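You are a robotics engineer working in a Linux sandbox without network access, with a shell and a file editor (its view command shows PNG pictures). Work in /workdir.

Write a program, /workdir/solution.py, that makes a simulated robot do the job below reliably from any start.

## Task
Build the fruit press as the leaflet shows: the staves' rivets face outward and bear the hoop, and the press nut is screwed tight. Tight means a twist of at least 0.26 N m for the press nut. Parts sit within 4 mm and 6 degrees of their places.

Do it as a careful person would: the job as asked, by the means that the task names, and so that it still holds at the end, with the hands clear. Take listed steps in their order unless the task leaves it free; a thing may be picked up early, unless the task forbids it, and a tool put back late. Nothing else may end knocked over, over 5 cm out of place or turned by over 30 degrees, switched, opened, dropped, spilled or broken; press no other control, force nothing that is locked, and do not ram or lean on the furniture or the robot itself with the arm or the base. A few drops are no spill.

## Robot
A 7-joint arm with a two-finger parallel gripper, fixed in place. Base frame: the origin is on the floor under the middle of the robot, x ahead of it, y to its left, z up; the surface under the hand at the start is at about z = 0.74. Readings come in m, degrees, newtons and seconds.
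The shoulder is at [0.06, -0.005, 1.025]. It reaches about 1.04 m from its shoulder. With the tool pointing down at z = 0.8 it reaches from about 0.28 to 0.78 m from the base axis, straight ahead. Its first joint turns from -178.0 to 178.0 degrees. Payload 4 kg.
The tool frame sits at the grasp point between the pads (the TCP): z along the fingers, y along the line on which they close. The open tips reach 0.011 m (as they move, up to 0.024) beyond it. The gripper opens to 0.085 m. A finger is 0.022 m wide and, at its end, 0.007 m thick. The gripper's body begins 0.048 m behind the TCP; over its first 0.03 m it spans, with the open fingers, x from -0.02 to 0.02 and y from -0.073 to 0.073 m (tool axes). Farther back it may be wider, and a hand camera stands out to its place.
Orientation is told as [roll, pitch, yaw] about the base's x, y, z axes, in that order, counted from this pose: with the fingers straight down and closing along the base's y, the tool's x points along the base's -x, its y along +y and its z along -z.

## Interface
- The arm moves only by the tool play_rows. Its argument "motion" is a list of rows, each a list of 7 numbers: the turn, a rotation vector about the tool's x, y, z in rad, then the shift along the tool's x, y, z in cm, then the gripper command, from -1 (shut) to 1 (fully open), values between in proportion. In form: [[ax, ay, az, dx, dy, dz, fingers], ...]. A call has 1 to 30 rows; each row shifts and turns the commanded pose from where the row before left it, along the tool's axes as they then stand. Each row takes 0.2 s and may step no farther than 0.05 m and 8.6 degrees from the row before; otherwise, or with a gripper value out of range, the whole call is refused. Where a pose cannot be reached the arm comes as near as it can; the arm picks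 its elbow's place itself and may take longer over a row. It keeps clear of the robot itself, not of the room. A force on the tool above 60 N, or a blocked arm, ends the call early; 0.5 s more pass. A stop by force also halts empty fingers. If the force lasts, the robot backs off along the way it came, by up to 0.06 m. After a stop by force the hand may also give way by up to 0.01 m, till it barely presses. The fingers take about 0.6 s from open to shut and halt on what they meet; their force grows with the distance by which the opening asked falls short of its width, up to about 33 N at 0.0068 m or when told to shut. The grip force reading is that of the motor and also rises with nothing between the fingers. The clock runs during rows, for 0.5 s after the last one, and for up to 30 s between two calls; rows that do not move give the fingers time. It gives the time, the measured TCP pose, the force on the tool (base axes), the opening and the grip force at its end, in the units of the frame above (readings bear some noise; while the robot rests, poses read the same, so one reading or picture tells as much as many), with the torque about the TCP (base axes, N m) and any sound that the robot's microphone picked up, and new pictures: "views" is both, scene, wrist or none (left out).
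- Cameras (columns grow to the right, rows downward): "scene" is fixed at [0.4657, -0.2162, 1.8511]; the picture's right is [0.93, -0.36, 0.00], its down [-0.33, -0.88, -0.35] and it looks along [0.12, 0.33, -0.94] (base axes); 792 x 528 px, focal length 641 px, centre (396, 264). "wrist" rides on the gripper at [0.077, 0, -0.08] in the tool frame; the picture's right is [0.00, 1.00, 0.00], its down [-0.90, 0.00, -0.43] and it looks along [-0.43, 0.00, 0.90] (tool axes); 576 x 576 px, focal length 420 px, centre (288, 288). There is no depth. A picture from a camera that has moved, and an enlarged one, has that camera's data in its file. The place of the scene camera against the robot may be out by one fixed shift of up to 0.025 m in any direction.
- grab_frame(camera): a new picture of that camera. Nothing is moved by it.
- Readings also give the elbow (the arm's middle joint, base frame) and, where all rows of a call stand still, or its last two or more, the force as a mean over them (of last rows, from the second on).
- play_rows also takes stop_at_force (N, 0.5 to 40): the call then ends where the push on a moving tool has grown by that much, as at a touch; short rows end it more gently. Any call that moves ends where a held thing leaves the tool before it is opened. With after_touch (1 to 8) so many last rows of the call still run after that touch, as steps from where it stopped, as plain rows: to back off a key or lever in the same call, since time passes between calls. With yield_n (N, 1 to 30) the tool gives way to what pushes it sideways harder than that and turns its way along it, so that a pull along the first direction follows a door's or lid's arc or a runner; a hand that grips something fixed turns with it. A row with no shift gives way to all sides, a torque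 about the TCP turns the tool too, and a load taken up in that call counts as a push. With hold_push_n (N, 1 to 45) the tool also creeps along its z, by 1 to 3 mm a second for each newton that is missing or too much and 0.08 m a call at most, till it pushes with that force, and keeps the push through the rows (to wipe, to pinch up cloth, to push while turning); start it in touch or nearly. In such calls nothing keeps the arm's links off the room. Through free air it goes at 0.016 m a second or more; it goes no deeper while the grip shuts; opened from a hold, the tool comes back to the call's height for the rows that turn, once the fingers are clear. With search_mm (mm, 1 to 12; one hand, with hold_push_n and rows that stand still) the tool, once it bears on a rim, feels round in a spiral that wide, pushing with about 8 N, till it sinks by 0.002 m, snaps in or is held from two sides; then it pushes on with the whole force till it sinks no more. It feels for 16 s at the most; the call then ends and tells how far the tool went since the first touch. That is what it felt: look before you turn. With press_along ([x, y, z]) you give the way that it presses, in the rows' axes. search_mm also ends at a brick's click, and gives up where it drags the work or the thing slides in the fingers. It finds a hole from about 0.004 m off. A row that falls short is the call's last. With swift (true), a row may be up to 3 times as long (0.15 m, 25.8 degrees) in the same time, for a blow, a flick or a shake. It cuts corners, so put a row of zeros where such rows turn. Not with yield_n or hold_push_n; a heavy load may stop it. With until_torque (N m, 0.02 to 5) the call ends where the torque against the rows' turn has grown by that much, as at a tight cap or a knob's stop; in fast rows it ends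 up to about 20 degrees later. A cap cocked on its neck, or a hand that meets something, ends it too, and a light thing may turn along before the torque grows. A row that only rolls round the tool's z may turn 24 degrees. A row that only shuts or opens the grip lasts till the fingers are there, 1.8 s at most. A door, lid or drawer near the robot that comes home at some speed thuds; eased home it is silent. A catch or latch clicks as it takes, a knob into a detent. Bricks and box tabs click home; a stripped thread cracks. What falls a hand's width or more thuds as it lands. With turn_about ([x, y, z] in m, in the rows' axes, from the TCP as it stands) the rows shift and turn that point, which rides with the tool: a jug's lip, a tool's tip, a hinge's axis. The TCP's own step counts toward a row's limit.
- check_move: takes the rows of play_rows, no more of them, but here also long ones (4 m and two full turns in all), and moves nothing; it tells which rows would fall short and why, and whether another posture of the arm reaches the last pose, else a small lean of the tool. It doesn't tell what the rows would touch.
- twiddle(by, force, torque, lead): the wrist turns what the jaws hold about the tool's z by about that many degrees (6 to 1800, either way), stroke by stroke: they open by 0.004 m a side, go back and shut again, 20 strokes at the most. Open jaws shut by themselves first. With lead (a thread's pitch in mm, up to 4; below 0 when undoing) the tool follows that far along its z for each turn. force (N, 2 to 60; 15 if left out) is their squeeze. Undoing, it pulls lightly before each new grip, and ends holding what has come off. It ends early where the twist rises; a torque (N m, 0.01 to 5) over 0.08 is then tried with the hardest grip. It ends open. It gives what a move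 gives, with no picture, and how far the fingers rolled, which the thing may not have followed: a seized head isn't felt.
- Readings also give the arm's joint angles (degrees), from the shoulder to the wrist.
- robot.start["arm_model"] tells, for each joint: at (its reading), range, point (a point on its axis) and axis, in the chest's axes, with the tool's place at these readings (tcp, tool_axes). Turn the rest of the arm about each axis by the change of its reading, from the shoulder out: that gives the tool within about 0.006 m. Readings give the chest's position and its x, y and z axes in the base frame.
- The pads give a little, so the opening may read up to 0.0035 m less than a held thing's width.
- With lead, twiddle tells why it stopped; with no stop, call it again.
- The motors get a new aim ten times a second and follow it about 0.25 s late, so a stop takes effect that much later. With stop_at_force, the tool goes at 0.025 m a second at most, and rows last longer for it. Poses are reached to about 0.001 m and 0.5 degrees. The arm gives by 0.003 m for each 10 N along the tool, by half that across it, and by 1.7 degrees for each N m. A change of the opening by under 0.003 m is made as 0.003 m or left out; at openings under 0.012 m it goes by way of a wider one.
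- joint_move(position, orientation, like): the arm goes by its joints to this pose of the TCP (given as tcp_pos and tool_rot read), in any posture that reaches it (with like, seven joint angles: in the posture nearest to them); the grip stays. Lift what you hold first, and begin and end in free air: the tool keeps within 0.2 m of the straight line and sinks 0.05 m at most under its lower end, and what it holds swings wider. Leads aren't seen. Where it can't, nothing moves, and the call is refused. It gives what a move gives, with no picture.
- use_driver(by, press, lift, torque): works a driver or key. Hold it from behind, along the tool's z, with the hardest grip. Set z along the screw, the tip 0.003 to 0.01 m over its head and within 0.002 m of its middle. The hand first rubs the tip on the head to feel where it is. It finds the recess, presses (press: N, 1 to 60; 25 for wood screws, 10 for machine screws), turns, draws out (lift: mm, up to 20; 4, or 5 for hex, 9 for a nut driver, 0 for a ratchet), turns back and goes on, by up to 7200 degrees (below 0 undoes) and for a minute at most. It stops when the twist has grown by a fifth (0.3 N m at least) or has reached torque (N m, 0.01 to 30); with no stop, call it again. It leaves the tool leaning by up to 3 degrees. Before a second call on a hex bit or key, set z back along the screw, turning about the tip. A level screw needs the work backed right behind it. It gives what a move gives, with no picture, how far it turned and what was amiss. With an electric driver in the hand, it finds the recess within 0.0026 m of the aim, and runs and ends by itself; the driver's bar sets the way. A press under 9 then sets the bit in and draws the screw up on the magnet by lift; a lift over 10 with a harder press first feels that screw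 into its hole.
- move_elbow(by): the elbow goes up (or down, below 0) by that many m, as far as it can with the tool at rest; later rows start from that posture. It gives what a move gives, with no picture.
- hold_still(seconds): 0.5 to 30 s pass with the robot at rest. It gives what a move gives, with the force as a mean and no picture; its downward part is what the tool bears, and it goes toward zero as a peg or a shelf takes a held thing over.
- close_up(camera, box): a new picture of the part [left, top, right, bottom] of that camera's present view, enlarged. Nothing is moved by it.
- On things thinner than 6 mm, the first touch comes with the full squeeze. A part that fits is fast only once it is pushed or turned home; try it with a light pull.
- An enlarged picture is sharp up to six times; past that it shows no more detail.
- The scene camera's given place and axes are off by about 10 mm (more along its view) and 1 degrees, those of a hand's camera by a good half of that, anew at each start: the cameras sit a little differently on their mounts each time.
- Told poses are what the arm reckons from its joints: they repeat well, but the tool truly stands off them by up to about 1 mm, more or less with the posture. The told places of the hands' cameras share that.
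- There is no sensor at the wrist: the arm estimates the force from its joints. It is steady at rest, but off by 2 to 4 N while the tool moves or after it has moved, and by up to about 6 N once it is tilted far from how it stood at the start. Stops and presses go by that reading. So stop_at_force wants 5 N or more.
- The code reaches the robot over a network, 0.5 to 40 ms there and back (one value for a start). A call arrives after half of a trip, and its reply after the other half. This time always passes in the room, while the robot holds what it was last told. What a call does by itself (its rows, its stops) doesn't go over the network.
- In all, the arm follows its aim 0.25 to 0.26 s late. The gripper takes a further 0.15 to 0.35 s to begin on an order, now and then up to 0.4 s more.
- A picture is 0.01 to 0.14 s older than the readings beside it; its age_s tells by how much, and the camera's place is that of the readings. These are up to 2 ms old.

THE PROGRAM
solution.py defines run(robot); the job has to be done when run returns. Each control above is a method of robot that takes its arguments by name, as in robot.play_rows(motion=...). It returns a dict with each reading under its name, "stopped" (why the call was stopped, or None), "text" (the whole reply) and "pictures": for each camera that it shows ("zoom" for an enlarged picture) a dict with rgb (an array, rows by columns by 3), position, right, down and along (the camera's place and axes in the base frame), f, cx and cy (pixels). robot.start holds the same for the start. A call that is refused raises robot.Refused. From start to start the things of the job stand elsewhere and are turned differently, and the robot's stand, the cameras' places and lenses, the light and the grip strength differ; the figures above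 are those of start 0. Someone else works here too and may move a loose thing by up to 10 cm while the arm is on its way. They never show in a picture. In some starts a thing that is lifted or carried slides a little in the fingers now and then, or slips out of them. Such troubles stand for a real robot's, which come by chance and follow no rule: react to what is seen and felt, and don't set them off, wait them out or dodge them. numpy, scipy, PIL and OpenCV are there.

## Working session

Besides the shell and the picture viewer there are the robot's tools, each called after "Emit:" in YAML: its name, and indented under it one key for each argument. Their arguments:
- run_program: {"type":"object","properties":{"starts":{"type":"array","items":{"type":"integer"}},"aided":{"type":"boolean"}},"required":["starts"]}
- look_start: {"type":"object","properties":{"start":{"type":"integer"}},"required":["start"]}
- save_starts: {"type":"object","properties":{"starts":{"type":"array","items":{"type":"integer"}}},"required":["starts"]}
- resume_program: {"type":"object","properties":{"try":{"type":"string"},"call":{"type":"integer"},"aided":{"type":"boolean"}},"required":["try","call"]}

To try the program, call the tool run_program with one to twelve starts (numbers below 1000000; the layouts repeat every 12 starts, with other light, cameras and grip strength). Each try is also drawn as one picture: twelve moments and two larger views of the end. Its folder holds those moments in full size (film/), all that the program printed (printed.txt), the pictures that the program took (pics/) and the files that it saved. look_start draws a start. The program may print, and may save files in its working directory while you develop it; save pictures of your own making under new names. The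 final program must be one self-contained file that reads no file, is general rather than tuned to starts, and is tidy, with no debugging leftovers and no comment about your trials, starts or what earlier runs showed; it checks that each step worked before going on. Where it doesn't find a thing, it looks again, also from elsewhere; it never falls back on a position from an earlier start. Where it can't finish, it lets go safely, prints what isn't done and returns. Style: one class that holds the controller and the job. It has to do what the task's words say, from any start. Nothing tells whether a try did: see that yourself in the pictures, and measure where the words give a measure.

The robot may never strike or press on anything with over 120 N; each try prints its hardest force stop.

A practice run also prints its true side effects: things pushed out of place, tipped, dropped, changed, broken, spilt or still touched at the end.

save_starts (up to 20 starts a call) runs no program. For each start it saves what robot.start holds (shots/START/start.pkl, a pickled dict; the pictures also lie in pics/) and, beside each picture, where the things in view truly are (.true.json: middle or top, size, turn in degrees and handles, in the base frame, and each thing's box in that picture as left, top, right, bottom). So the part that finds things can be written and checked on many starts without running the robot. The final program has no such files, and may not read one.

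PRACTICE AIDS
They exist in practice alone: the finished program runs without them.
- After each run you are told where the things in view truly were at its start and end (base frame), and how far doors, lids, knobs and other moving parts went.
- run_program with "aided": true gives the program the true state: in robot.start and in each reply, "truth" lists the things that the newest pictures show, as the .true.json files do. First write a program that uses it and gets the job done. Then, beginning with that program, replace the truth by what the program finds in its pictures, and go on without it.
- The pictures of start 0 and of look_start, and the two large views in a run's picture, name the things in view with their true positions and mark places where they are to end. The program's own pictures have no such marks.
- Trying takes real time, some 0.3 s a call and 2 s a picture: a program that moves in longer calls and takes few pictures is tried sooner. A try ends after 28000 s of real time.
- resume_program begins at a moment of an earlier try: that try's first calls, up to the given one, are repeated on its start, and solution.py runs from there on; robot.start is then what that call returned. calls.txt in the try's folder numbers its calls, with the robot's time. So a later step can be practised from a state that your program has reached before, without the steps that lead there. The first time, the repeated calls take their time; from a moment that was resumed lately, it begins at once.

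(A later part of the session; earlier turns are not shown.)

```bash
cd /workdir && cat src/55_plan*
```

```text
    # ------------------------------------------------------------ planning

    def headroom(self, kind, T, cloud):
        """How far a part has to rise from T to be well above what stands close by."""
        skin = apply(T, SHAPES[kind].cloud)
        near = cloud[np.abs(cloud[:, :2] - T[:2, 3]).max(1) < 0.15]
        close = np.isfinite(cKDTree(skin[::3, :2]).query(near[:, :2], distance_upper_bound=0.04)[0])
        return max(0.045, near[close, 2].max(initial=0) + 0.024 - skin[:, 2].min())

    def site(self, kind, T, cloud, name, cost=0.0, entry=0.0, drop=0.0, lifts=None):
        """A place where a part lies or may be put.

        entry is how far above T the part first meets what guides it, and drop how far below T it comes to rest."""
        far = np.linalg.norm(cloud[:, :2] - T[:2, 3], axis=1)
        cloud = cloud[far < np.interp(cloud[:, 2] - self.press[2, 3], (-0.03, 0.1), (0.2, 0.5))]
        lifts = lifts or [Z * self.headroom(kind, T, cloud)]
        return Record(kind=kind, T=T, name=name, cost=cost, entry=entry, drop=drop, lifts=lifts, cloud=cloud, known={})

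    def things_near(self, part, reach):
        near = [p for p in without(self.parts, [part]) if apart(p.T, part.T)[0] < reach]
        return [self.fixtures()] + [shapes_of([p]) for p in near]

    def source(self, part, T):
        """The site from which a loose part is taken if it lies at T; None if it cannot be lifted there."""
        first = way_out(part.kind, T, self.things_near(part, 0.22 + apart(T, part.T)[0]))
        if first is None:
            return None
        cloud = self.world([part]).cloud
        rise = self.headroom(part.kind, shift(*first) @ T, cloud) - 0.012
        return self.site(part.kind, T, cloud, 'source', lifts=[first, first + rise * Z])

    def vacant(self, part, T, margin):
        """Whether the part could come down to T without touching a loose part."""
        solids = shapes_of(p for p in without(self.loose(), [part]) if apart(p.T, T)[0] < 0.3)
        return all(gap_between(part.kind, shift(z=z) @ T, solids) > margin for z in (0, 0.02, 0.04, 0.07, 0.1))

    def seats(self, kind):
        """The places of a kind of part in the press; those of the blocks follow the plate's pegs."""
        base = self.base
        for plate in self.fitted('plate') if kind == 'block' else []:
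            base = pose((*plate.T[:2, 3], self.press[2, 3])) @ turn(Z, heading(plate.T[:3, 0]))
        return seats_of(kind, base)

    def goal_sites(self, part):
        """The free places of a part in the press, in each way that it may be turned there."""
        kind, cloud, sites = part.kind, self.world([part]).cloud, []
        taken = [p.T[:3, 3] for p in without(self.fitted(kind), [part])]
        drop, lead = WASHER_DROP * (kind == 'washer'), PLATE_LEAD * (kind == 'plate')
        for T in self.seats(kind):
            others = np.linalg.norm(np.reshape(taken, (-1, 3)) - T[:3, 3], axis=1)
            if others.min(initial=1) > 0.015 and self.vacant(part, T, MM):
                entry = (SEATS[kind][1] - SEATS[kind][0]) * MM + underside(kind, T) - drop
                site = self.site(kind, shift(z=drop) @ T @ turn(Z, lead), cloud, 'press', entry=entry, drop=drop)
                sites += [changed(site, T=site.T @ R, cost=0.3 * (R[2, 2] * part.T[2, 2] < -0.5))
                          for R in likenesses(kind)]
        return sites

    def rack_sites(self, part):
        """The free slots of the racks, for a stave with its rivet end up; toward the robot if it could not be seen."""
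        cloud, sites = self.world([part]).cloud, []
        for x, y in RACK_SLOTS:
            T = self.press @ shift(x * MM, y * MM, BOARD + 55 * MM)
            elsewhere = part is self.held or part.T[2, 2] < 0.9 or apart(part.T, T)[0] > 0.015
            if elsewhere and self.vacant(part, T, 6 * MM):
                site = self.site('stave', T, cloud, 'rack', 1.5 * (part.inspected and not part.sure), RACK_TOP - BOARD)
                sites += [site, changed(site, T=T @ turn(Z, np.pi), cost=0.0)]
        return sites

    def flat_sites(self, part, attitudes, margin=0.008):
        """Roomy spots in easy reach on the bare board or table, for a part in each attitude and turned all round."""
        kind, cloud, sites = part.kind, self.world([part]).cloud, []
        spots = apply(self.press, [(x, y, 0) for x in steps(0.52, 0.02) for y in steps(0.2, 0.02) + 0.06])
        spots[:, 2] = ground(self.press, spots)
        obstacles = cKDTree(cloud[:, :2])
        for R, k in itertools.product(attitudes, range(12)):
            R = turn(Z, k * np.pi / 6) @ R
            outline_points = apply(R, SHAPES[kind].cloud)[::len(SHAPES[kind].cloud) // 30, :2]
            room = obstacles.query(spots[:, None, :2] + outline_points, distance_upper_bound=0.1)[0].min(1)
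            awkward = np.abs(np.linalg.norm(spots[:, :2], axis=1) - 0.56) / 0.2 + 3 * np.exp(-room / 0.025)
            awkward += (spots[:, 2] < self.press[2, 3] + BOARD) * 0.3
            for i in peaks(spots, (room > margin) / (1 + awkward), 0.12, 3):
                T = pose(spots[i] + Z * (underside(kind, R) + 3 * MM)) @ R
                sites.append(self.site(kind, T, cloud, 'flat', 0.5 * awkward[i], drop=3 * MM))
        return sites

    def rough_costs(self, site, poses):
        """For many grasps at once, a lower bound of what it costs to use them at a site."""
        tools = site.T @ poses
        leans = np.arccos(np.clip(-tools[:, 2, 2], -1, 1))
        reach = np.linalg.norm(tools[:, :3, 3] - self.arm.lengths[2] * tools[:, :3, 2] - self.arm.shoulder, axis=1)
        possible = (leans < STEEPEST) & (reach < 0.985 * sum(self.arm.lengths[:2]))
        return np.where(possible, site.cost + (leans / rad(65)) ** 2, np.inf)

    def access(self, site, grasp, width):
        """How deep a grasp may go at a site with a wide and with a narrow gap, and what reaching there costs."""
        T = site.T @ grasp
        key = (np.rint(T * 2000).astype(int).tobytes(), width)
        if key not in site.known:
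            site.known[key] = self.try_access(site, T, width) or (-1, -1, np.inf)
        return site.known[key]

    def try_access(self, site, T, width, gap=NARROW_GAP):
        """The same for a pose of the tool; None if the hand or the arm has no room there."""
        span = apply(T, hand_corners(width))
        margin = 0.3 * MM if site.kind == 'washer' else 1.5 * MM
        depth = ((span[:, 2] - ground(self.press, span) - margin) / -T[2, 2]).min()
        local = apply(inv(T), site.cloud)
        heights, local = site.cloud[local[:, 2] > -0.3, 2], local[local[:, 2] > -0.3]
        narrow = min(depth, free_depth(local, width, gap))
        if narrow < DEPTHS[0]:
            return None
        there = T @ shift(z=min(narrow, 0.015))
        reached = [posture(self.arm, P) for P in (there, there @ shift(z=-STANDOFF), shift(*site.lifts[-1]) @ there)]
        if any(q is None or effort(q, reached[0][0]) > 1.2 for q, _ in reached):
            return None
        _, elbow, wrist = forward(self.arm, reached[0][0])
        forearm = shape(drums=np.r_[(elbow + wrist) / 2, unit(elbow - wrist), self.arm.lengths[1] / 2 + 0.04, 0.06])
        if distances(site.cloud[site.cloud[:, 2] > wrist[2] - 0.08], forearm).min(initial=1) < 0.01:
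            return None
        above = local[heights > span[:, 2].min() - 0.03]
        for a, b in zip([np.zeros(3)] + site.lifts, site.lifts):
            for share in spread(0, 1, 0.009 / np.linalg.norm(b - a))[1:]:
                narrow = min(narrow, free_depth(above - (a + share * (b - a)) @ T[:3, :3], width, gap))
        cost = 0.5 * max(strain for _, strain in reached)
        cost += 1.5 * sum(apart(T, P)[1] < rad(12) and (np.abs(apply(inv(T), P[:3, 3])) < (0.01, 0.01, 0.04)).all()
                          for P in self.mishaps)
        if site.entry:
            cost += min(self.blindness(site, T @ shift(z=min(narrow, 0.008)), width) / (0.5 * MM), 6)
        return min(narrow, free_depth(local, width, WIDE_GAP)), narrow, cost

    def blindness(self, site, tool, width):
        """How far out the wrist camera may be about where the held part's foot is, just before it enters its guide."""
        raised = shift(z=site.entry + 7 * MM)
        tool, T = raised @ tool, raised @ site.T
        view = Record(eye=tool @ self.mount, **self.lens, hand=placed(hand_in_view(width), tool))
        blockers = join(placed(only(RING, 'drums'), self.base),
                        *[placed(only(SHAPES[p.kind], 'boxes'), p.T) for p in self.fitted()])
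        t = trace(placed(only(body_of(site.kind), 'wire', 'rods', 'balls', 'boxes', 'drums'), T), view, blockers)

        def slides(points):
            swing = np.cross(tool[:3, 1], points - tool[:3, 3])
            return np.stack(np.broadcast_arrays(swing, tool[:3, 0], tool[:3, 2]), -2)

        J = dot(slides(t.points), ways_across(view, t)[:, None])
        foot = slides(T[:3, 3] - Z * underside(site.kind, T))[:, :2]
        certainty = J.T @ J / (0.5 * MM) ** 2 + np.diag(np.array([0.1, 0.005, 0.005]) ** -2)
        return np.sqrt(np.trace(foot.T @ np.linalg.inv(certainty) @ foot))

    def transfer(self, source, targets, ceiling, onward=None, grasps=None):
        """The cheapest way, below the ceiling, to take a part from its source to one of the targets with one grasp.

        onward(target) is the cost of going on from there."""
        grasps, later = grasps or grasps_of(source.kind), {}
        least = grasps.costs.min(1)
        taking = least + self.rough_costs(source, grasps.poses)
        bounds = np.array([taking + self.rough_costs(t, grasps.poses) for t in targets]).reshape(-1, len(least))
        queue = [(bounds[t, g], 0, t, g) for t, g in zip(*np.nonzero(bounds < ceiling))]
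        heapq.heapify(queue)
        while queue:
            cost, stage, t, g = heapq.heappop(queue)
            if cost > ceiling:
                break
            wide, narrow, extra = self.access(source, grasps.poses[g], grasps.widths[g])
            limit = 1.0
            if stage:
                _, limit, more = self.access(targets[t], grasps.poses[g], grasps.widths[g])
                extra += more
            holds = np.where(DEPTHS <= min(narrow, limit), grasps.costs[g] + 0.6 * (DEPTHS > wide), np.inf)
            depth = DEPTHS[np.argmin(holds)]
            if stage == 3 or (stage == 2 and onward is None):
                return Record(source=source, target=targets[t], grasp=grasps.poses[g] @ shift(z=depth),
                              width=grasps.widths[g], gap=WIDE_GAP if depth <= wide else NARROW_GAP, cost=cost)
            if stage == 2:
                later[t] = later[t] if t in later else onward(targets[t])
                extra += later[t]
            cost = bounds[t, g] - least[g] + holds.min() + extra
            if cost < ceiling:
                heapq.heappush(queue, (cost, stage + 1, t, g))
        return None

    def upright_sites(self, part):
        """Places where a part can wait, the right way up, for a better grasp."""
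        if part.kind == 'stave':
            return self.rack_sites(part)
        return self.flat_sites(part, [UPSIDE_DOWN if part.T[2, 2] < 0 and part.kind not in ONE_WAY_UP else np.eye(4)])

    def lying_sites(self, part):
        return self.flat_sites(part, LYING.get(part.kind, []))

    def onward(self, targets, ceiling, otherwise=np.inf):
        """A function that tells what it costs to go on from a site to the best of the targets."""
        def cost(site):
            move = self.transfer(changed(site, T=shift(z=-site.drop) @ site.T, cost=0.0), targets, ceiling)
            return 0.25 * move.cost if move else otherwise
        return cost

    def at_rest(self, part, T, things):
        """The pose in which a part that has slid to T comes to lie."""
        if part.kind != 'stave':
            return T
        R = LYING['stave'][int(T[2, 1] < 0)]
        height = ground(self.press, T[:3, 3]) + underside('stave', R)
        flat = shift(*T[:2, 3], height) @ turn(Z, heading(T[:3, 2]) - heading(R[:3, 2])) @ R
        return flat if min(gap_between('stave', flat, s) for s in things) > -MM else T

    def crowding(self, part, cloud):
        """A function that tells how hemmed in, or how far off, the part would be at a pose."""
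        heights = cloud[:, 2] - self.press[2, 3]
        trees = {level: [cKDTree(cloud[heights > level + above, :2]) for above in (3 * MM, 25 * MM)]
                 for level in (TABLE, BOARD)}

        def cost(T):
            points = apply(T, SHAPES[part.kind].cloud[::7])[:, :2]
            low, tall = trees[BOARD if ground(self.press, T[:3, 3]) > self.press[2, 3] + TABLE + MM else TABLE]
            near = np.exp(-low.query(points)[0] / 0.012) + np.exp(-tall.query(points)[0] / 0.03)
            crosswise = abs(np.cross(T[:3, 2], unit(T[:3, 3] * (1, 1, 0)))[2])
            return near.mean() + max(np.hypot(*T[:2, 3]) - 0.68, 0) / 0.2 * (0.6 + crosswise)
        return cost

    def pushes(self, part):
        """The pushes that the hand has room for, with how much freer each leaves the part, the best first."""
        things, cloud, options = self.things_near(part, 0.35), self.world([part]).cloud, []
        crowding, chance = self.crowding(part, cloud), np.random.default_rng(part.moves)
        back = inv(self.press)
        brink = min(TABLE_FRONT + 0.04, apply(back, part.T[:3, 3])[1] - 3 * MM)
        for spot, inward, way in push_lines(part.kind, part.T):
            poses = list(itertools.islice(sliding(part.kind, part.T, spot, inward, way, things), 24))
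            for count in (n for n in (2, 3, 5, 8, 12, 17, 24) if n <= len(poses)):
                after = self.at_rest(part, poses[count - 1], things)
                if apply(back, after[:3, 3])[1] > brink:
                    top = min(spot[2], apply(after @ inv(part.T), spot)[2])
                    options.append(Record(gain=crowding(part.T) - crowding(after) - 0.7 * count * PUSH_STEP,
                                          line=(*spot[:2], round(top, 3), *way),
                                          slide=way * (count * PUSH_STEP + RUN_UP), after=after))

        @functools.cache
        def tools(line):
            way = np.array(line[3:])
            return [(tool, free_slide(tool, way, cloud)) for tool in pushing_poses(part.kind, part.T, line[:3], way)]

        for push in sorted(options, key=lambda push: chance.uniform(0, 0.03 * part.moves) - push.gain):
            site = self.site(part.kind, part.T, cloud, 'push', lifts=[push.slide])
            for tool in (tool for tool, room in tools(push.line) if room >= np.linalg.norm(push.slide)):
                _, depth, cost = self.try_access(site, tool, 0.0, 0.0) or (-1, -1, np.inf)
                if depth >= 0 and cost < 1.5:
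                    yield changed(push, part=part, grasp=inv(part.T) @ tool, way='push')
                    break

    def freeing_push(self, part):
        """A push along the ground after which a part can be grasped."""
        spots = self.flat_sites(part, LYING['stave'] if part.kind == 'stave' else [pose(axes=part.T[:3, :3])])
        for push in itertools.islice(self.pushes(part), 10):
            site = push.gain > 0 and self.source(part, push.after)
            if site and (self.transfer(site, spots, 4.5)
                         or self.transfer(site, spots, 4.0, grasps=rough_grasps(part.kind, push.after, NARROW_GRASP))):
                return push
        return None

    def easing_push(self, part):
        """A push along the ground that leaves a part clearly freer, while that has not been tried too often."""
        push = next(self.pushes(part), None) if part.moves < 10 else None
        return push if push and push.gain > 0.05 else None

    def rough_move(self, part, widest):
        """A move that takes a part as it lies to a roomy spot."""
        source, spots = self.source(part, part.T), self.flat_sites(part, [pose(axes=part.T[:3, :3])], 0.02)
        onward = self.onward(self.upright_sites(part), 4.0, 1.5)
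        move = source and self.transfer(source, spots, 12.0, onward, rough_grasps(part.kind, part.T, widest))
        return move and changed(move, part=part, way='rough')

    def next_move(self, parts, their_turn=True):
        """The best move that brings one of the parts nearer to its place, or into it if it is their turn; or None.

        A part goes to its place, else to where it can wait upright, else to where it can lie, the easy ways first."""
        def rank(part):
            return part.setbacks // 2, not guided(part.kind, inv(self.press) @ part.T), -part.T[2, 3]

        options, finders = [], (self.goal_sites, self.upright_sites, self.lying_sites)
        for part in sorted(parts, key=rank):
            if source := self.source(part, part.T):
                options.append((part, source, [functools.cache(functools.partial(f, part)) for f in finders]))
        for ceilings, onward_ceiling in (({0: 4.0, 1: 4.5}, 4.0), ({2: 5.5}, 4.0), ({0: 8.0, 1: 8.0, 2: 9.0}, 8.0)):
            for (part, source, sites), (stage, ceiling) in itertools.product(options, ceilings.items()):
                onward = self.onward(sites[stage - 1](), onward_ceiling) if stage else None
                move = (stage or (part.sure and their_turn)) and self.transfer(source, sites[stage](), ceiling, onward)
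                if move:
                    return changed(move, part=part, way='firm')
        resorts = (lambda p: self.rough_move(p, NARROW_GRASP if p.kind == 'stave' else FULL_OPENING),
                   self.freeing_push, self.easing_push, lambda p: self.rough_move(p, FULL_OPENING))
        return next(filter(None, (resort(part) for resort in resorts for part in parts)), None)

    def refuges(self, part):
        """Lists of sites for the held part: in its usual attitudes, as it hangs now, and under an upright hand."""
        if part.firm:
            yield self.upright_sites(part) + self.lying_sites(part)
        for axes in (self.tool[:3, :3], DOWN):
            sites = self.flat_sites(part, [pose(axes=axes @ part.in_hand[:3, :3])], 0.02)
            for z in (0, 0.01, 0.025):
                yield [changed(site, T=shift(z=z) @ site.T, drop=site.drop + z) for site in sites]

    def refuge(self):
        """The best site at which the held part can be left with the grasp as it is, from a little height if need be."""
        for sites in self.refuges(self.held):
            costs = [self.grasp_cost(site, inv(self.held.in_hand), self.reading['width']) for site in sites]
            if min(costs, default=np.inf) < np.inf:
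                return sites[np.argmin(costs)]
        raise RuntimeError(f'there is nowhere to put the {self.held.kind} down')

    def grasp_cost(self, site, grasp, width):
        """What it costs to be at a site with a grasp that is no longer free to choose."""
        cost = self.rough_costs(site, grasp[None])[0]
        _, depth, more = self.access(site, grasp, width) if cost < np.inf else (-1, -1, 0)
        return cost + more if depth > -1.5 * MM else np.inf
```

```bash
cd /workdir && cat src/60_act*
```

```text
    # ------------------------------------------------------------ handling

    def in_place(self, part):
        """Whether a part sits in one of its places; till it is tight, the nut's place is anywhere on the thread."""
        if part.kind == 'press nut':
            local = inv(self.base) @ part.T
            highest = TIGHT_NUT if self.tight else SEATS[part.kind][0] * MM
            return guided(part.kind, local) and TIGHT_NUT - 4 * MM < local[2, 3] < highest + 4 * MM
        seats = self.seats(part.kind) + seats_of(part.kind, self.base)
        near = [T for T in seats if apart(part.T, T)[0] < 3.2 * MM]
        return part.sure and any(apart(part.T, T @ R)[1] < rad(5.3) for T in near for R in likenesses(part.kind, 120))

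    def strayings(self, part):
        """Poses that a part may have taken by itself: a stave leans in its slot, the nut slips round in the fingers."""
        if part.views or abs(part.T[2, 2]) < 0.98:
            return []
        if part.kind == 'stave':
            foot, most = shift(z=-0.047 * np.sign(part.T[2, 2])), 2.6 if self.in_press(part) else 8
            return [part.T @ foot @ turn(X, angle) @ inv(foot) for angle in rad(steps(most, 1.3))]
        return [part.T @ turn(Z, angle) for angle in rad(np.arange(0, 180, 4)) if part.kind == 'press nut']

    def in_press(self, part):
        return np.linalg.norm((part.T - self.base)[:2, 3]) < 0.07

    def confirm(self, part, view, least_credit=0.36):
        """Fits a part to a close view; raises if it is not where it was known to be."""
        blockers = self.world([part])
        if part.views:
            give = (0.05,) * 3 + (0.002,) * 3
        else:
            give = (0.006, 0.006, 0.02) + ((3e-4, 3e-4, 6e-4) if self.in_press(part) else (8e-4, 8e-4, 2e-4))

        def settled(start):
            T, _ = fit(body_of(part.kind), start, [view] + part.views, (2, 1.2, 0.8), blockers, give)
            return edge_credit(part.kind, T, [view], blockers), T

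        best = settled(part.T)
        if best[0] < 0.7:
            rivals = [(credit_there - 0.04, T) for credit_there, T in map(settled, self.strayings(part))]
            best = max([best] + rivals, key=lambda pair: pair[0])
        part.credit, T = best
        if part.credit < least_credit:
            self.lose(part)
            raise RuntimeError(f'the {part.kind} is not where it was')
        part.T = T
        if part.kind == 'stave':
            read_rivet(part, [view], blockers)

    def measure_hold(self, views):
        """Finds how the held part sits between the fingers, where it may have slid or turned.

        From view to view its edges stay where they are, while those behind it move."""
        part, pivot = self.held, shift(z=0.012)
        own = [changed(view, eye=self.mount, hand=placed(view.hand, inv(view.tool))) for view in views]
        blockers = placed(only(self.world(), 'boxes', 'drums'), inv(views[-1].tool))
        ends = [SLAT_END, placed(SLAT_END, UPSIDE_DOWN)] if part.kind == 'stave' else []
        s = placed(join(body_of(part.kind), *ends), inv(pivot) @ part.in_hand)
        give = (0.002, 0.012, 0.002, 0.0008, 0.0001, 0.0008)

        def settled(start, trust):
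            T = fit(s, start, own, (2, 1.2, 0.8, 0.6), blockers, give, 1e-6)[0] @ inv(pivot) @ part.in_hand
            core = apply(T, CORES[part.kind])[None]
            alike = likeness('wood', own, core, blockers, 1)[0] if part.kind == 'stave' else 1
            return edge_credit(part.kind, T, own, blockers, trust) * min(1, 0.3 + 0.8 * alike), T

        slides = twist_grid(ry=rad(steps(14, 2)), x=steps(0.015, 0.0015), z=steps(0.015, 0.0015))
        best = settled(pivot, 0.7)
        needed = best[0] + 0.06
        for start in [pivot @ turn(Y, angle) for angle in rad([0, -30, 30]) if needed < 0.82]:
            scores = rate(s, start, own, slides, 1.0 * MM, blockers)
            for i in peaks(slides * (0, 0.05, 0, 1, 0, 1), scores, 4 * MM, 6):
                credit_there, T = settled(nudged(start, slides[i]), 0.2)
                worth = credit_there - 5 * np.linalg.norm(slides[i, 3:])
                needed, best = (worth, (credit_there, T)) if worth > needed else (needed, best)
        part.credit, part.in_hand = best

    def measure_roll(self, view):
        """Finds how far an upright stave is turned about its length between the fingers."""
        blockers, give = only(self.world(), 'boxes', 'drums'), (0.002, 0.002, 0.04) + (0.3 * MM,) * 3
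        T, _ = fit(body_of('stave'), view.tool @ self.held.in_hand, [view], (1.2, 1, 0.8, 0.6), blockers, give, 1e-6)
        self.held.in_hand = inv(view.tool) @ T

    def check_grip(self):
        """Raises if the held part has left the fingers."""
        part = self.held
        part.T = self.tool @ part.in_hand
        if self.reading['width'] < max(part.width - 5 * MM, 0.4 * part.width):
            self.lose(part)
            raise RuntimeError(f'the {part.kind} has slipped out of the fingers')

    def check_hold(self):
        """Looks whether the held part still sits in a known way; if in doubt, also against another background."""
        here, views = self.aim, [self.snap()]
        self.measure_hold(views)
        if self.held.credit < 0.6:
            asides = [shift(z=0.02) @ here @ shift(y=y) for y in (0.02, -0.02, 0)]
            self.glide(next((T for T in asides if self.reachable(T, self.load(), self.world().cloud, 0.012)), here))
            self.measure_hold(views + [self.snap()])
            self.glide(here)
        self.held.firm = self.held.credit > 0.52

    def withdraw(self):
        """Draws the open hand back along its axis."""
        self.inch(self.tool @ shift(z=-0.02), 0.007)
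        self.glide(self.aim @ shift(z=0.02 - STANDOFF))

    def close_in(self, T):
        """Slides the open fingers gently up to a grasp; returns whether they got there."""
        self.inch(T @ shift(z=-0.03), 0.02)
        if self.inch(T @ shift(z=-0.008), 0.005, 8) or self.inch(T @ shift(z=-0.008), 0.002, 6):
            self.inch(T, 0.002, 6)
        return (inv(T) @ self.tool)[2, 3] > -3 * MM

    def take(self, move):
        """Closes the fingers on a part; returns False if a close look shows that the move has to be planned anew."""
        part, planned, sure = move.part, move.part.T @ move.grasp, move.part.sure
        self.set_opening(move.width + 2 * move.gap)
        self.travel(planned @ shift(z=-STANDOFF))
        self.confirm(part, self.snap())
        T = part.T @ move.grasp
        if apart(T, planned)[0] > 2.5 * MM or apart(T, planned)[1] > rad(10) or sure > part.sure:
            return False
        if not self.close_in(T):
            self.withdraw()
            self.lose(part)
            raise RuntimeError(f'the fingers met something on their way to the {part.kind}')
        off = twist_between(np.eye(4), inv(T) @ self.tool)
        self.grip(0)
        part.firm = move.way == 'firm'
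        if not max(1.5 * MM, part.firm * (move.width - 4.5 * MM)) < self.reading['width'] < move.width + 2.5 * MM:
            self.grip(move.width + 2 * move.gap)
            self.withdraw()
            self.lose(part)
            raise RuntimeError(f'the fingers did not close on the {part.kind} as they should')
        self.held, self.reviewed = part, self.reviewed and part.kind not in ('stave', 'press nut')
        part.views, part.fitted, part.width = [], False, move.width if part.firm else 8 * MM
        part.in_hand = inv(move.grasp @ nudged(np.eye(4), off * (0, 1, 0, 1, 0, 1)))
        return True

    def lift(self, source):
        """Raises the held part clear of the site that it was taken from."""
        start = self.tool
        for lift, step, force in zip(source.lifts, (0.004, 0.012), (20, None)):
            self.inch(shift(*lift) @ start, step, force)
            self.check_grip()

    def sight(self, site, view):
        """The site's pose as the view shows it, going by the socket, slot, pegs or spindle that is to take the part."""
        held, on_pegs = self.held, (self.held.kind, site.name) == ('block', 'press')
        guides = join(self.fixtures(), shapes_of(self.fitted()))
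        if on_pegs:
            guides.wire = shapes_of(self.fitted('plate', 'block')).wire
        mouth = site.T[:3, 3] + Z * (site.entry - underside(held.kind, site.T))
        guides.wire = guides.wire[np.linalg.norm(guides.wire[:, :3] - mouth, axis=1) < 0.11]
        blockers = join(placed(SHAPES[held.kind], view.tool @ held.in_hand), shapes_of(without(self.loose(), [held])))
        give = (1e-5, 1e-5, 0.01 if on_pegs else 1e-5, 0.0004, 0.0004, 0.0001)
        T, _ = fit(placed(guides, shift(*-mouth)), shift(*mouth), [view], (1.5, 1.0, 0.7), blockers, give, 1e-6)
        return T @ shift(*-mouth) @ site.T

    def bring(self, T, height, step, force=None):
        """Moves the held part to this height above the pose T; returns the height at which it then is."""
        self.inch(shift(z=height) @ T @ inv(self.held.in_hand), step, force)
        self.check_grip()
        return self.held.T[2, 3] - T[2, 3]

    def insert(self, site):
        """Lowers the held part into its socket or slot or onto its spindle or pegs; returns whether it went home."""
        toward = unit((self.tool @ self.mount)[:3, 2] * (1, 1, 0) + 1e-6 * X)
        for tries, (along, across) in enumerate(PROBES):
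            self.bring(site.T, site.entry + 0.022, 0.008 if tries else 0.015)
            from_higher = self.snap()
            self.bring(site.T, site.entry + 0.007, 0.005, 8)
            view, stubborn = self.snap(), tries > 0 and self.held.kind == 'stave'
            self.measure_hold([from_higher, view])
            if stubborn:
                self.measure_roll(view)
            T = shift(*(along * toward + across * np.cross(Z, toward)) * MM) @ self.sight(site, view)
            inside = max(site.entry - 0.009, 0.002)
            legs = ((site.entry + 0.0045, 0.002), (site.entry + 0.002, 0.002), (inside, 0.001))
            if all(self.bring(T, height, step, 10 if stubborn else 6) < height + 2.5 * MM for height, step in legs):
                break
        else:
            return False
        T = shift(*(self.held.T[:3, 3] - T[:3, 3]) * (0.5, 0.5, 0)) @ T
        for force in (10, 14, 18):
            if self.held.T[2, 3] - T[2, 3] > 0.007:
                self.bring(T, 0.004, 0.005, force)
        slack = np.clip(site.entry - 7 * MM, 3.5 * MM, 9 * MM)
        return -5.5 * MM < self.bring(T, -0.007 - site.drop, 0.001, 7) + site.drop < slack + site.drop

    def lay(self, site):
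        """Lowers the held part onto the bare board or table; returns whether it got there."""
        self.bring(site.T, 0.03, 0.012, None if self.held.firm else 8)
        self.bring(site.T, 0.006, 0.005, 8)
        return self.bring(site.T, -0.007, 0.0015, 5) < 0.01 or not self.held.firm

    def release(self):
        self.held = None
        self.grip(self.reading['width'] + 2 * NARROW_GAP + 2 * MM)
        self.withdraw()

    def put(self, site):
        """Carries the held part to a site and leaves it there; raises, still holding it, if it does not go in."""
        part, hover = self.held, shift(*site.lifts[-1]) @ site.T
        self.mishaps.append(site.T @ inv(part.in_hand))
        self.travel(hover @ inv(part.in_hand))
        self.check_grip()
        if part.firm:
            self.check_hold()
        hand = join(hand_at(self.reading['width']), hand_at(self.reading['width'] + 2 * NARROW_GAP))
        way_down = [shift(z=z) @ site.T @ inv(part.in_hand) for z in spread(0, site.lifts[-1][2], 0.01)]
        if (site.entry and not part.firm) or not all(self.reachable(T, hand, site.cloud, 0) for T in way_down):
            raise RuntimeError(f'the {part.kind} has slid too far in the fingers')
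        if not (self.insert(site) if site.entry else self.lay(site)):
            self.bring(hover, 0, 0.008)
            self.balked = self.balked or site.name == 'press'
            raise RuntimeError(f'the {part.kind} does not go in')
        self.mishaps.pop()
        part.T = shift(z=-site.drop) @ site.T
        self.release()
        if part.firm:
            self.confirm(part, self.snap(), 0.36 if site.name == 'press' else 0.56)
            part.fitted = self.in_place(part)
        else:
            self.lose(part)

    def push(self, move):
        """Slides a part along the ground with the shut fingertips."""
        part, planned = move.part, move.part.T @ move.grasp
        self.set_opening(0)
        self.travel(planned @ shift(z=-STANDOFF))
        before = part.T
        self.confirm(part, self.snap())
        if apart(before, part.T)[0] > 2.5 * MM:
            return
        arrived = self.close_in(shift(*(part.T - before)[:3, 3]) @ planned)
        if arrived:
            self.inch(shift(*move.slide) @ self.tool, 0.003, 11)
            self.inch(shift(*-RUN_UP * unit(move.slide)) @ self.tool, 0.002)
            part.T = move.after
        self.withdraw()
        self.lose(part)
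        if not arrived:
            raise RuntimeError(f'the fingers met something beside the {part.kind}')

    def make(self, move):
        """Carries out a move; a grasp that leads to trouble, or round in circles, is noted to be shunned."""
        part = move.part
        tool, part.moves, part.inspected = part.T @ move.grasp, part.moves + 1, False
        self.mishaps.append(tool)
        try:
            if move.way == 'push':
                self.push(move)
            elif self.take(move):
                self.lift(move.source)
                self.put(move.target)
        except RuntimeError:
            part.setbacks += 1
            raise
        if part.moves < 6:
            self.mishaps.pop()

    def nut_grasp(self, nut):
        """The upright grasp across the nut's bar from which the wrist can turn clockwise the farthest."""
        grasps = [turn(Z, angle) @ pose(0.018 * Z, DOWN) for angle in (0, np.pi)]
        rolls = [-np.inf if q is None else q[6] for q, _ in (posture(self.arm, nut.T @ grasp) for grasp in grasps)]
        return Record(part=nut, grasp=grasps[np.argmax(rolls)], width=32 * MM, gap=WIDE_GAP, way='firm')

    def wrist_room(self):
        """How far the wrist can still turn clockwise."""
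        return rad(self.reading['joint angles'][6] - 2) - self.arm.limits[6, 0]

    def wind(self, angle, rows, **options):
        """Turns the held nut clockwise along its thread; returns whether it went all the way."""
        start, angles = self.tool, angle * np.arange(1, rows + 1) / rows
        self.play([self.aim @ turn(Z, a) @ shift(z=PITCH * a / (2 * np.pi)) for a in angles], free=False, **options)
        return apart(start @ turn(Z, angle), self.tool)[1] < rad(4) and self.wrist_room() > 0

    def on_thread(self, T):
        """The nearest pose that the nut can have on the spindle."""
        return pose((*self.base[:2, 3], max(T[2, 3], self.press[2, 3] + TIGHT_NUT))) @ turn(Z, heading(T[:3, 0]))

    def screw(self, nut):
        """Gives the nut up to half a turn, pressing it on at first, and notes when it has become tight."""
        nut.T = self.on_thread(nut.T)
        if not self.take(self.nut_grasp(nut)):
            return
        push = {'hold_push_n': 8} if nut.T[2, 3] - self.press[2, 3] > TIGHT_NUT + 3 * PITCH else {}
        if not self.wind(np.clip(self.wrist_room() - rad(8), 0.5, np.pi), 30, until_torque=0.55, **push):
            for _ in range(30):
                self.settle()
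                self.tight = self.reading['moment'][2] > TIGHT_TWIST
                if self.tight or not self.wind(rad(3), 2):
                    break
        self.check_grip()
        self.release()
        nut.T, nut.fitted = self.on_thread(nut.T), True
```

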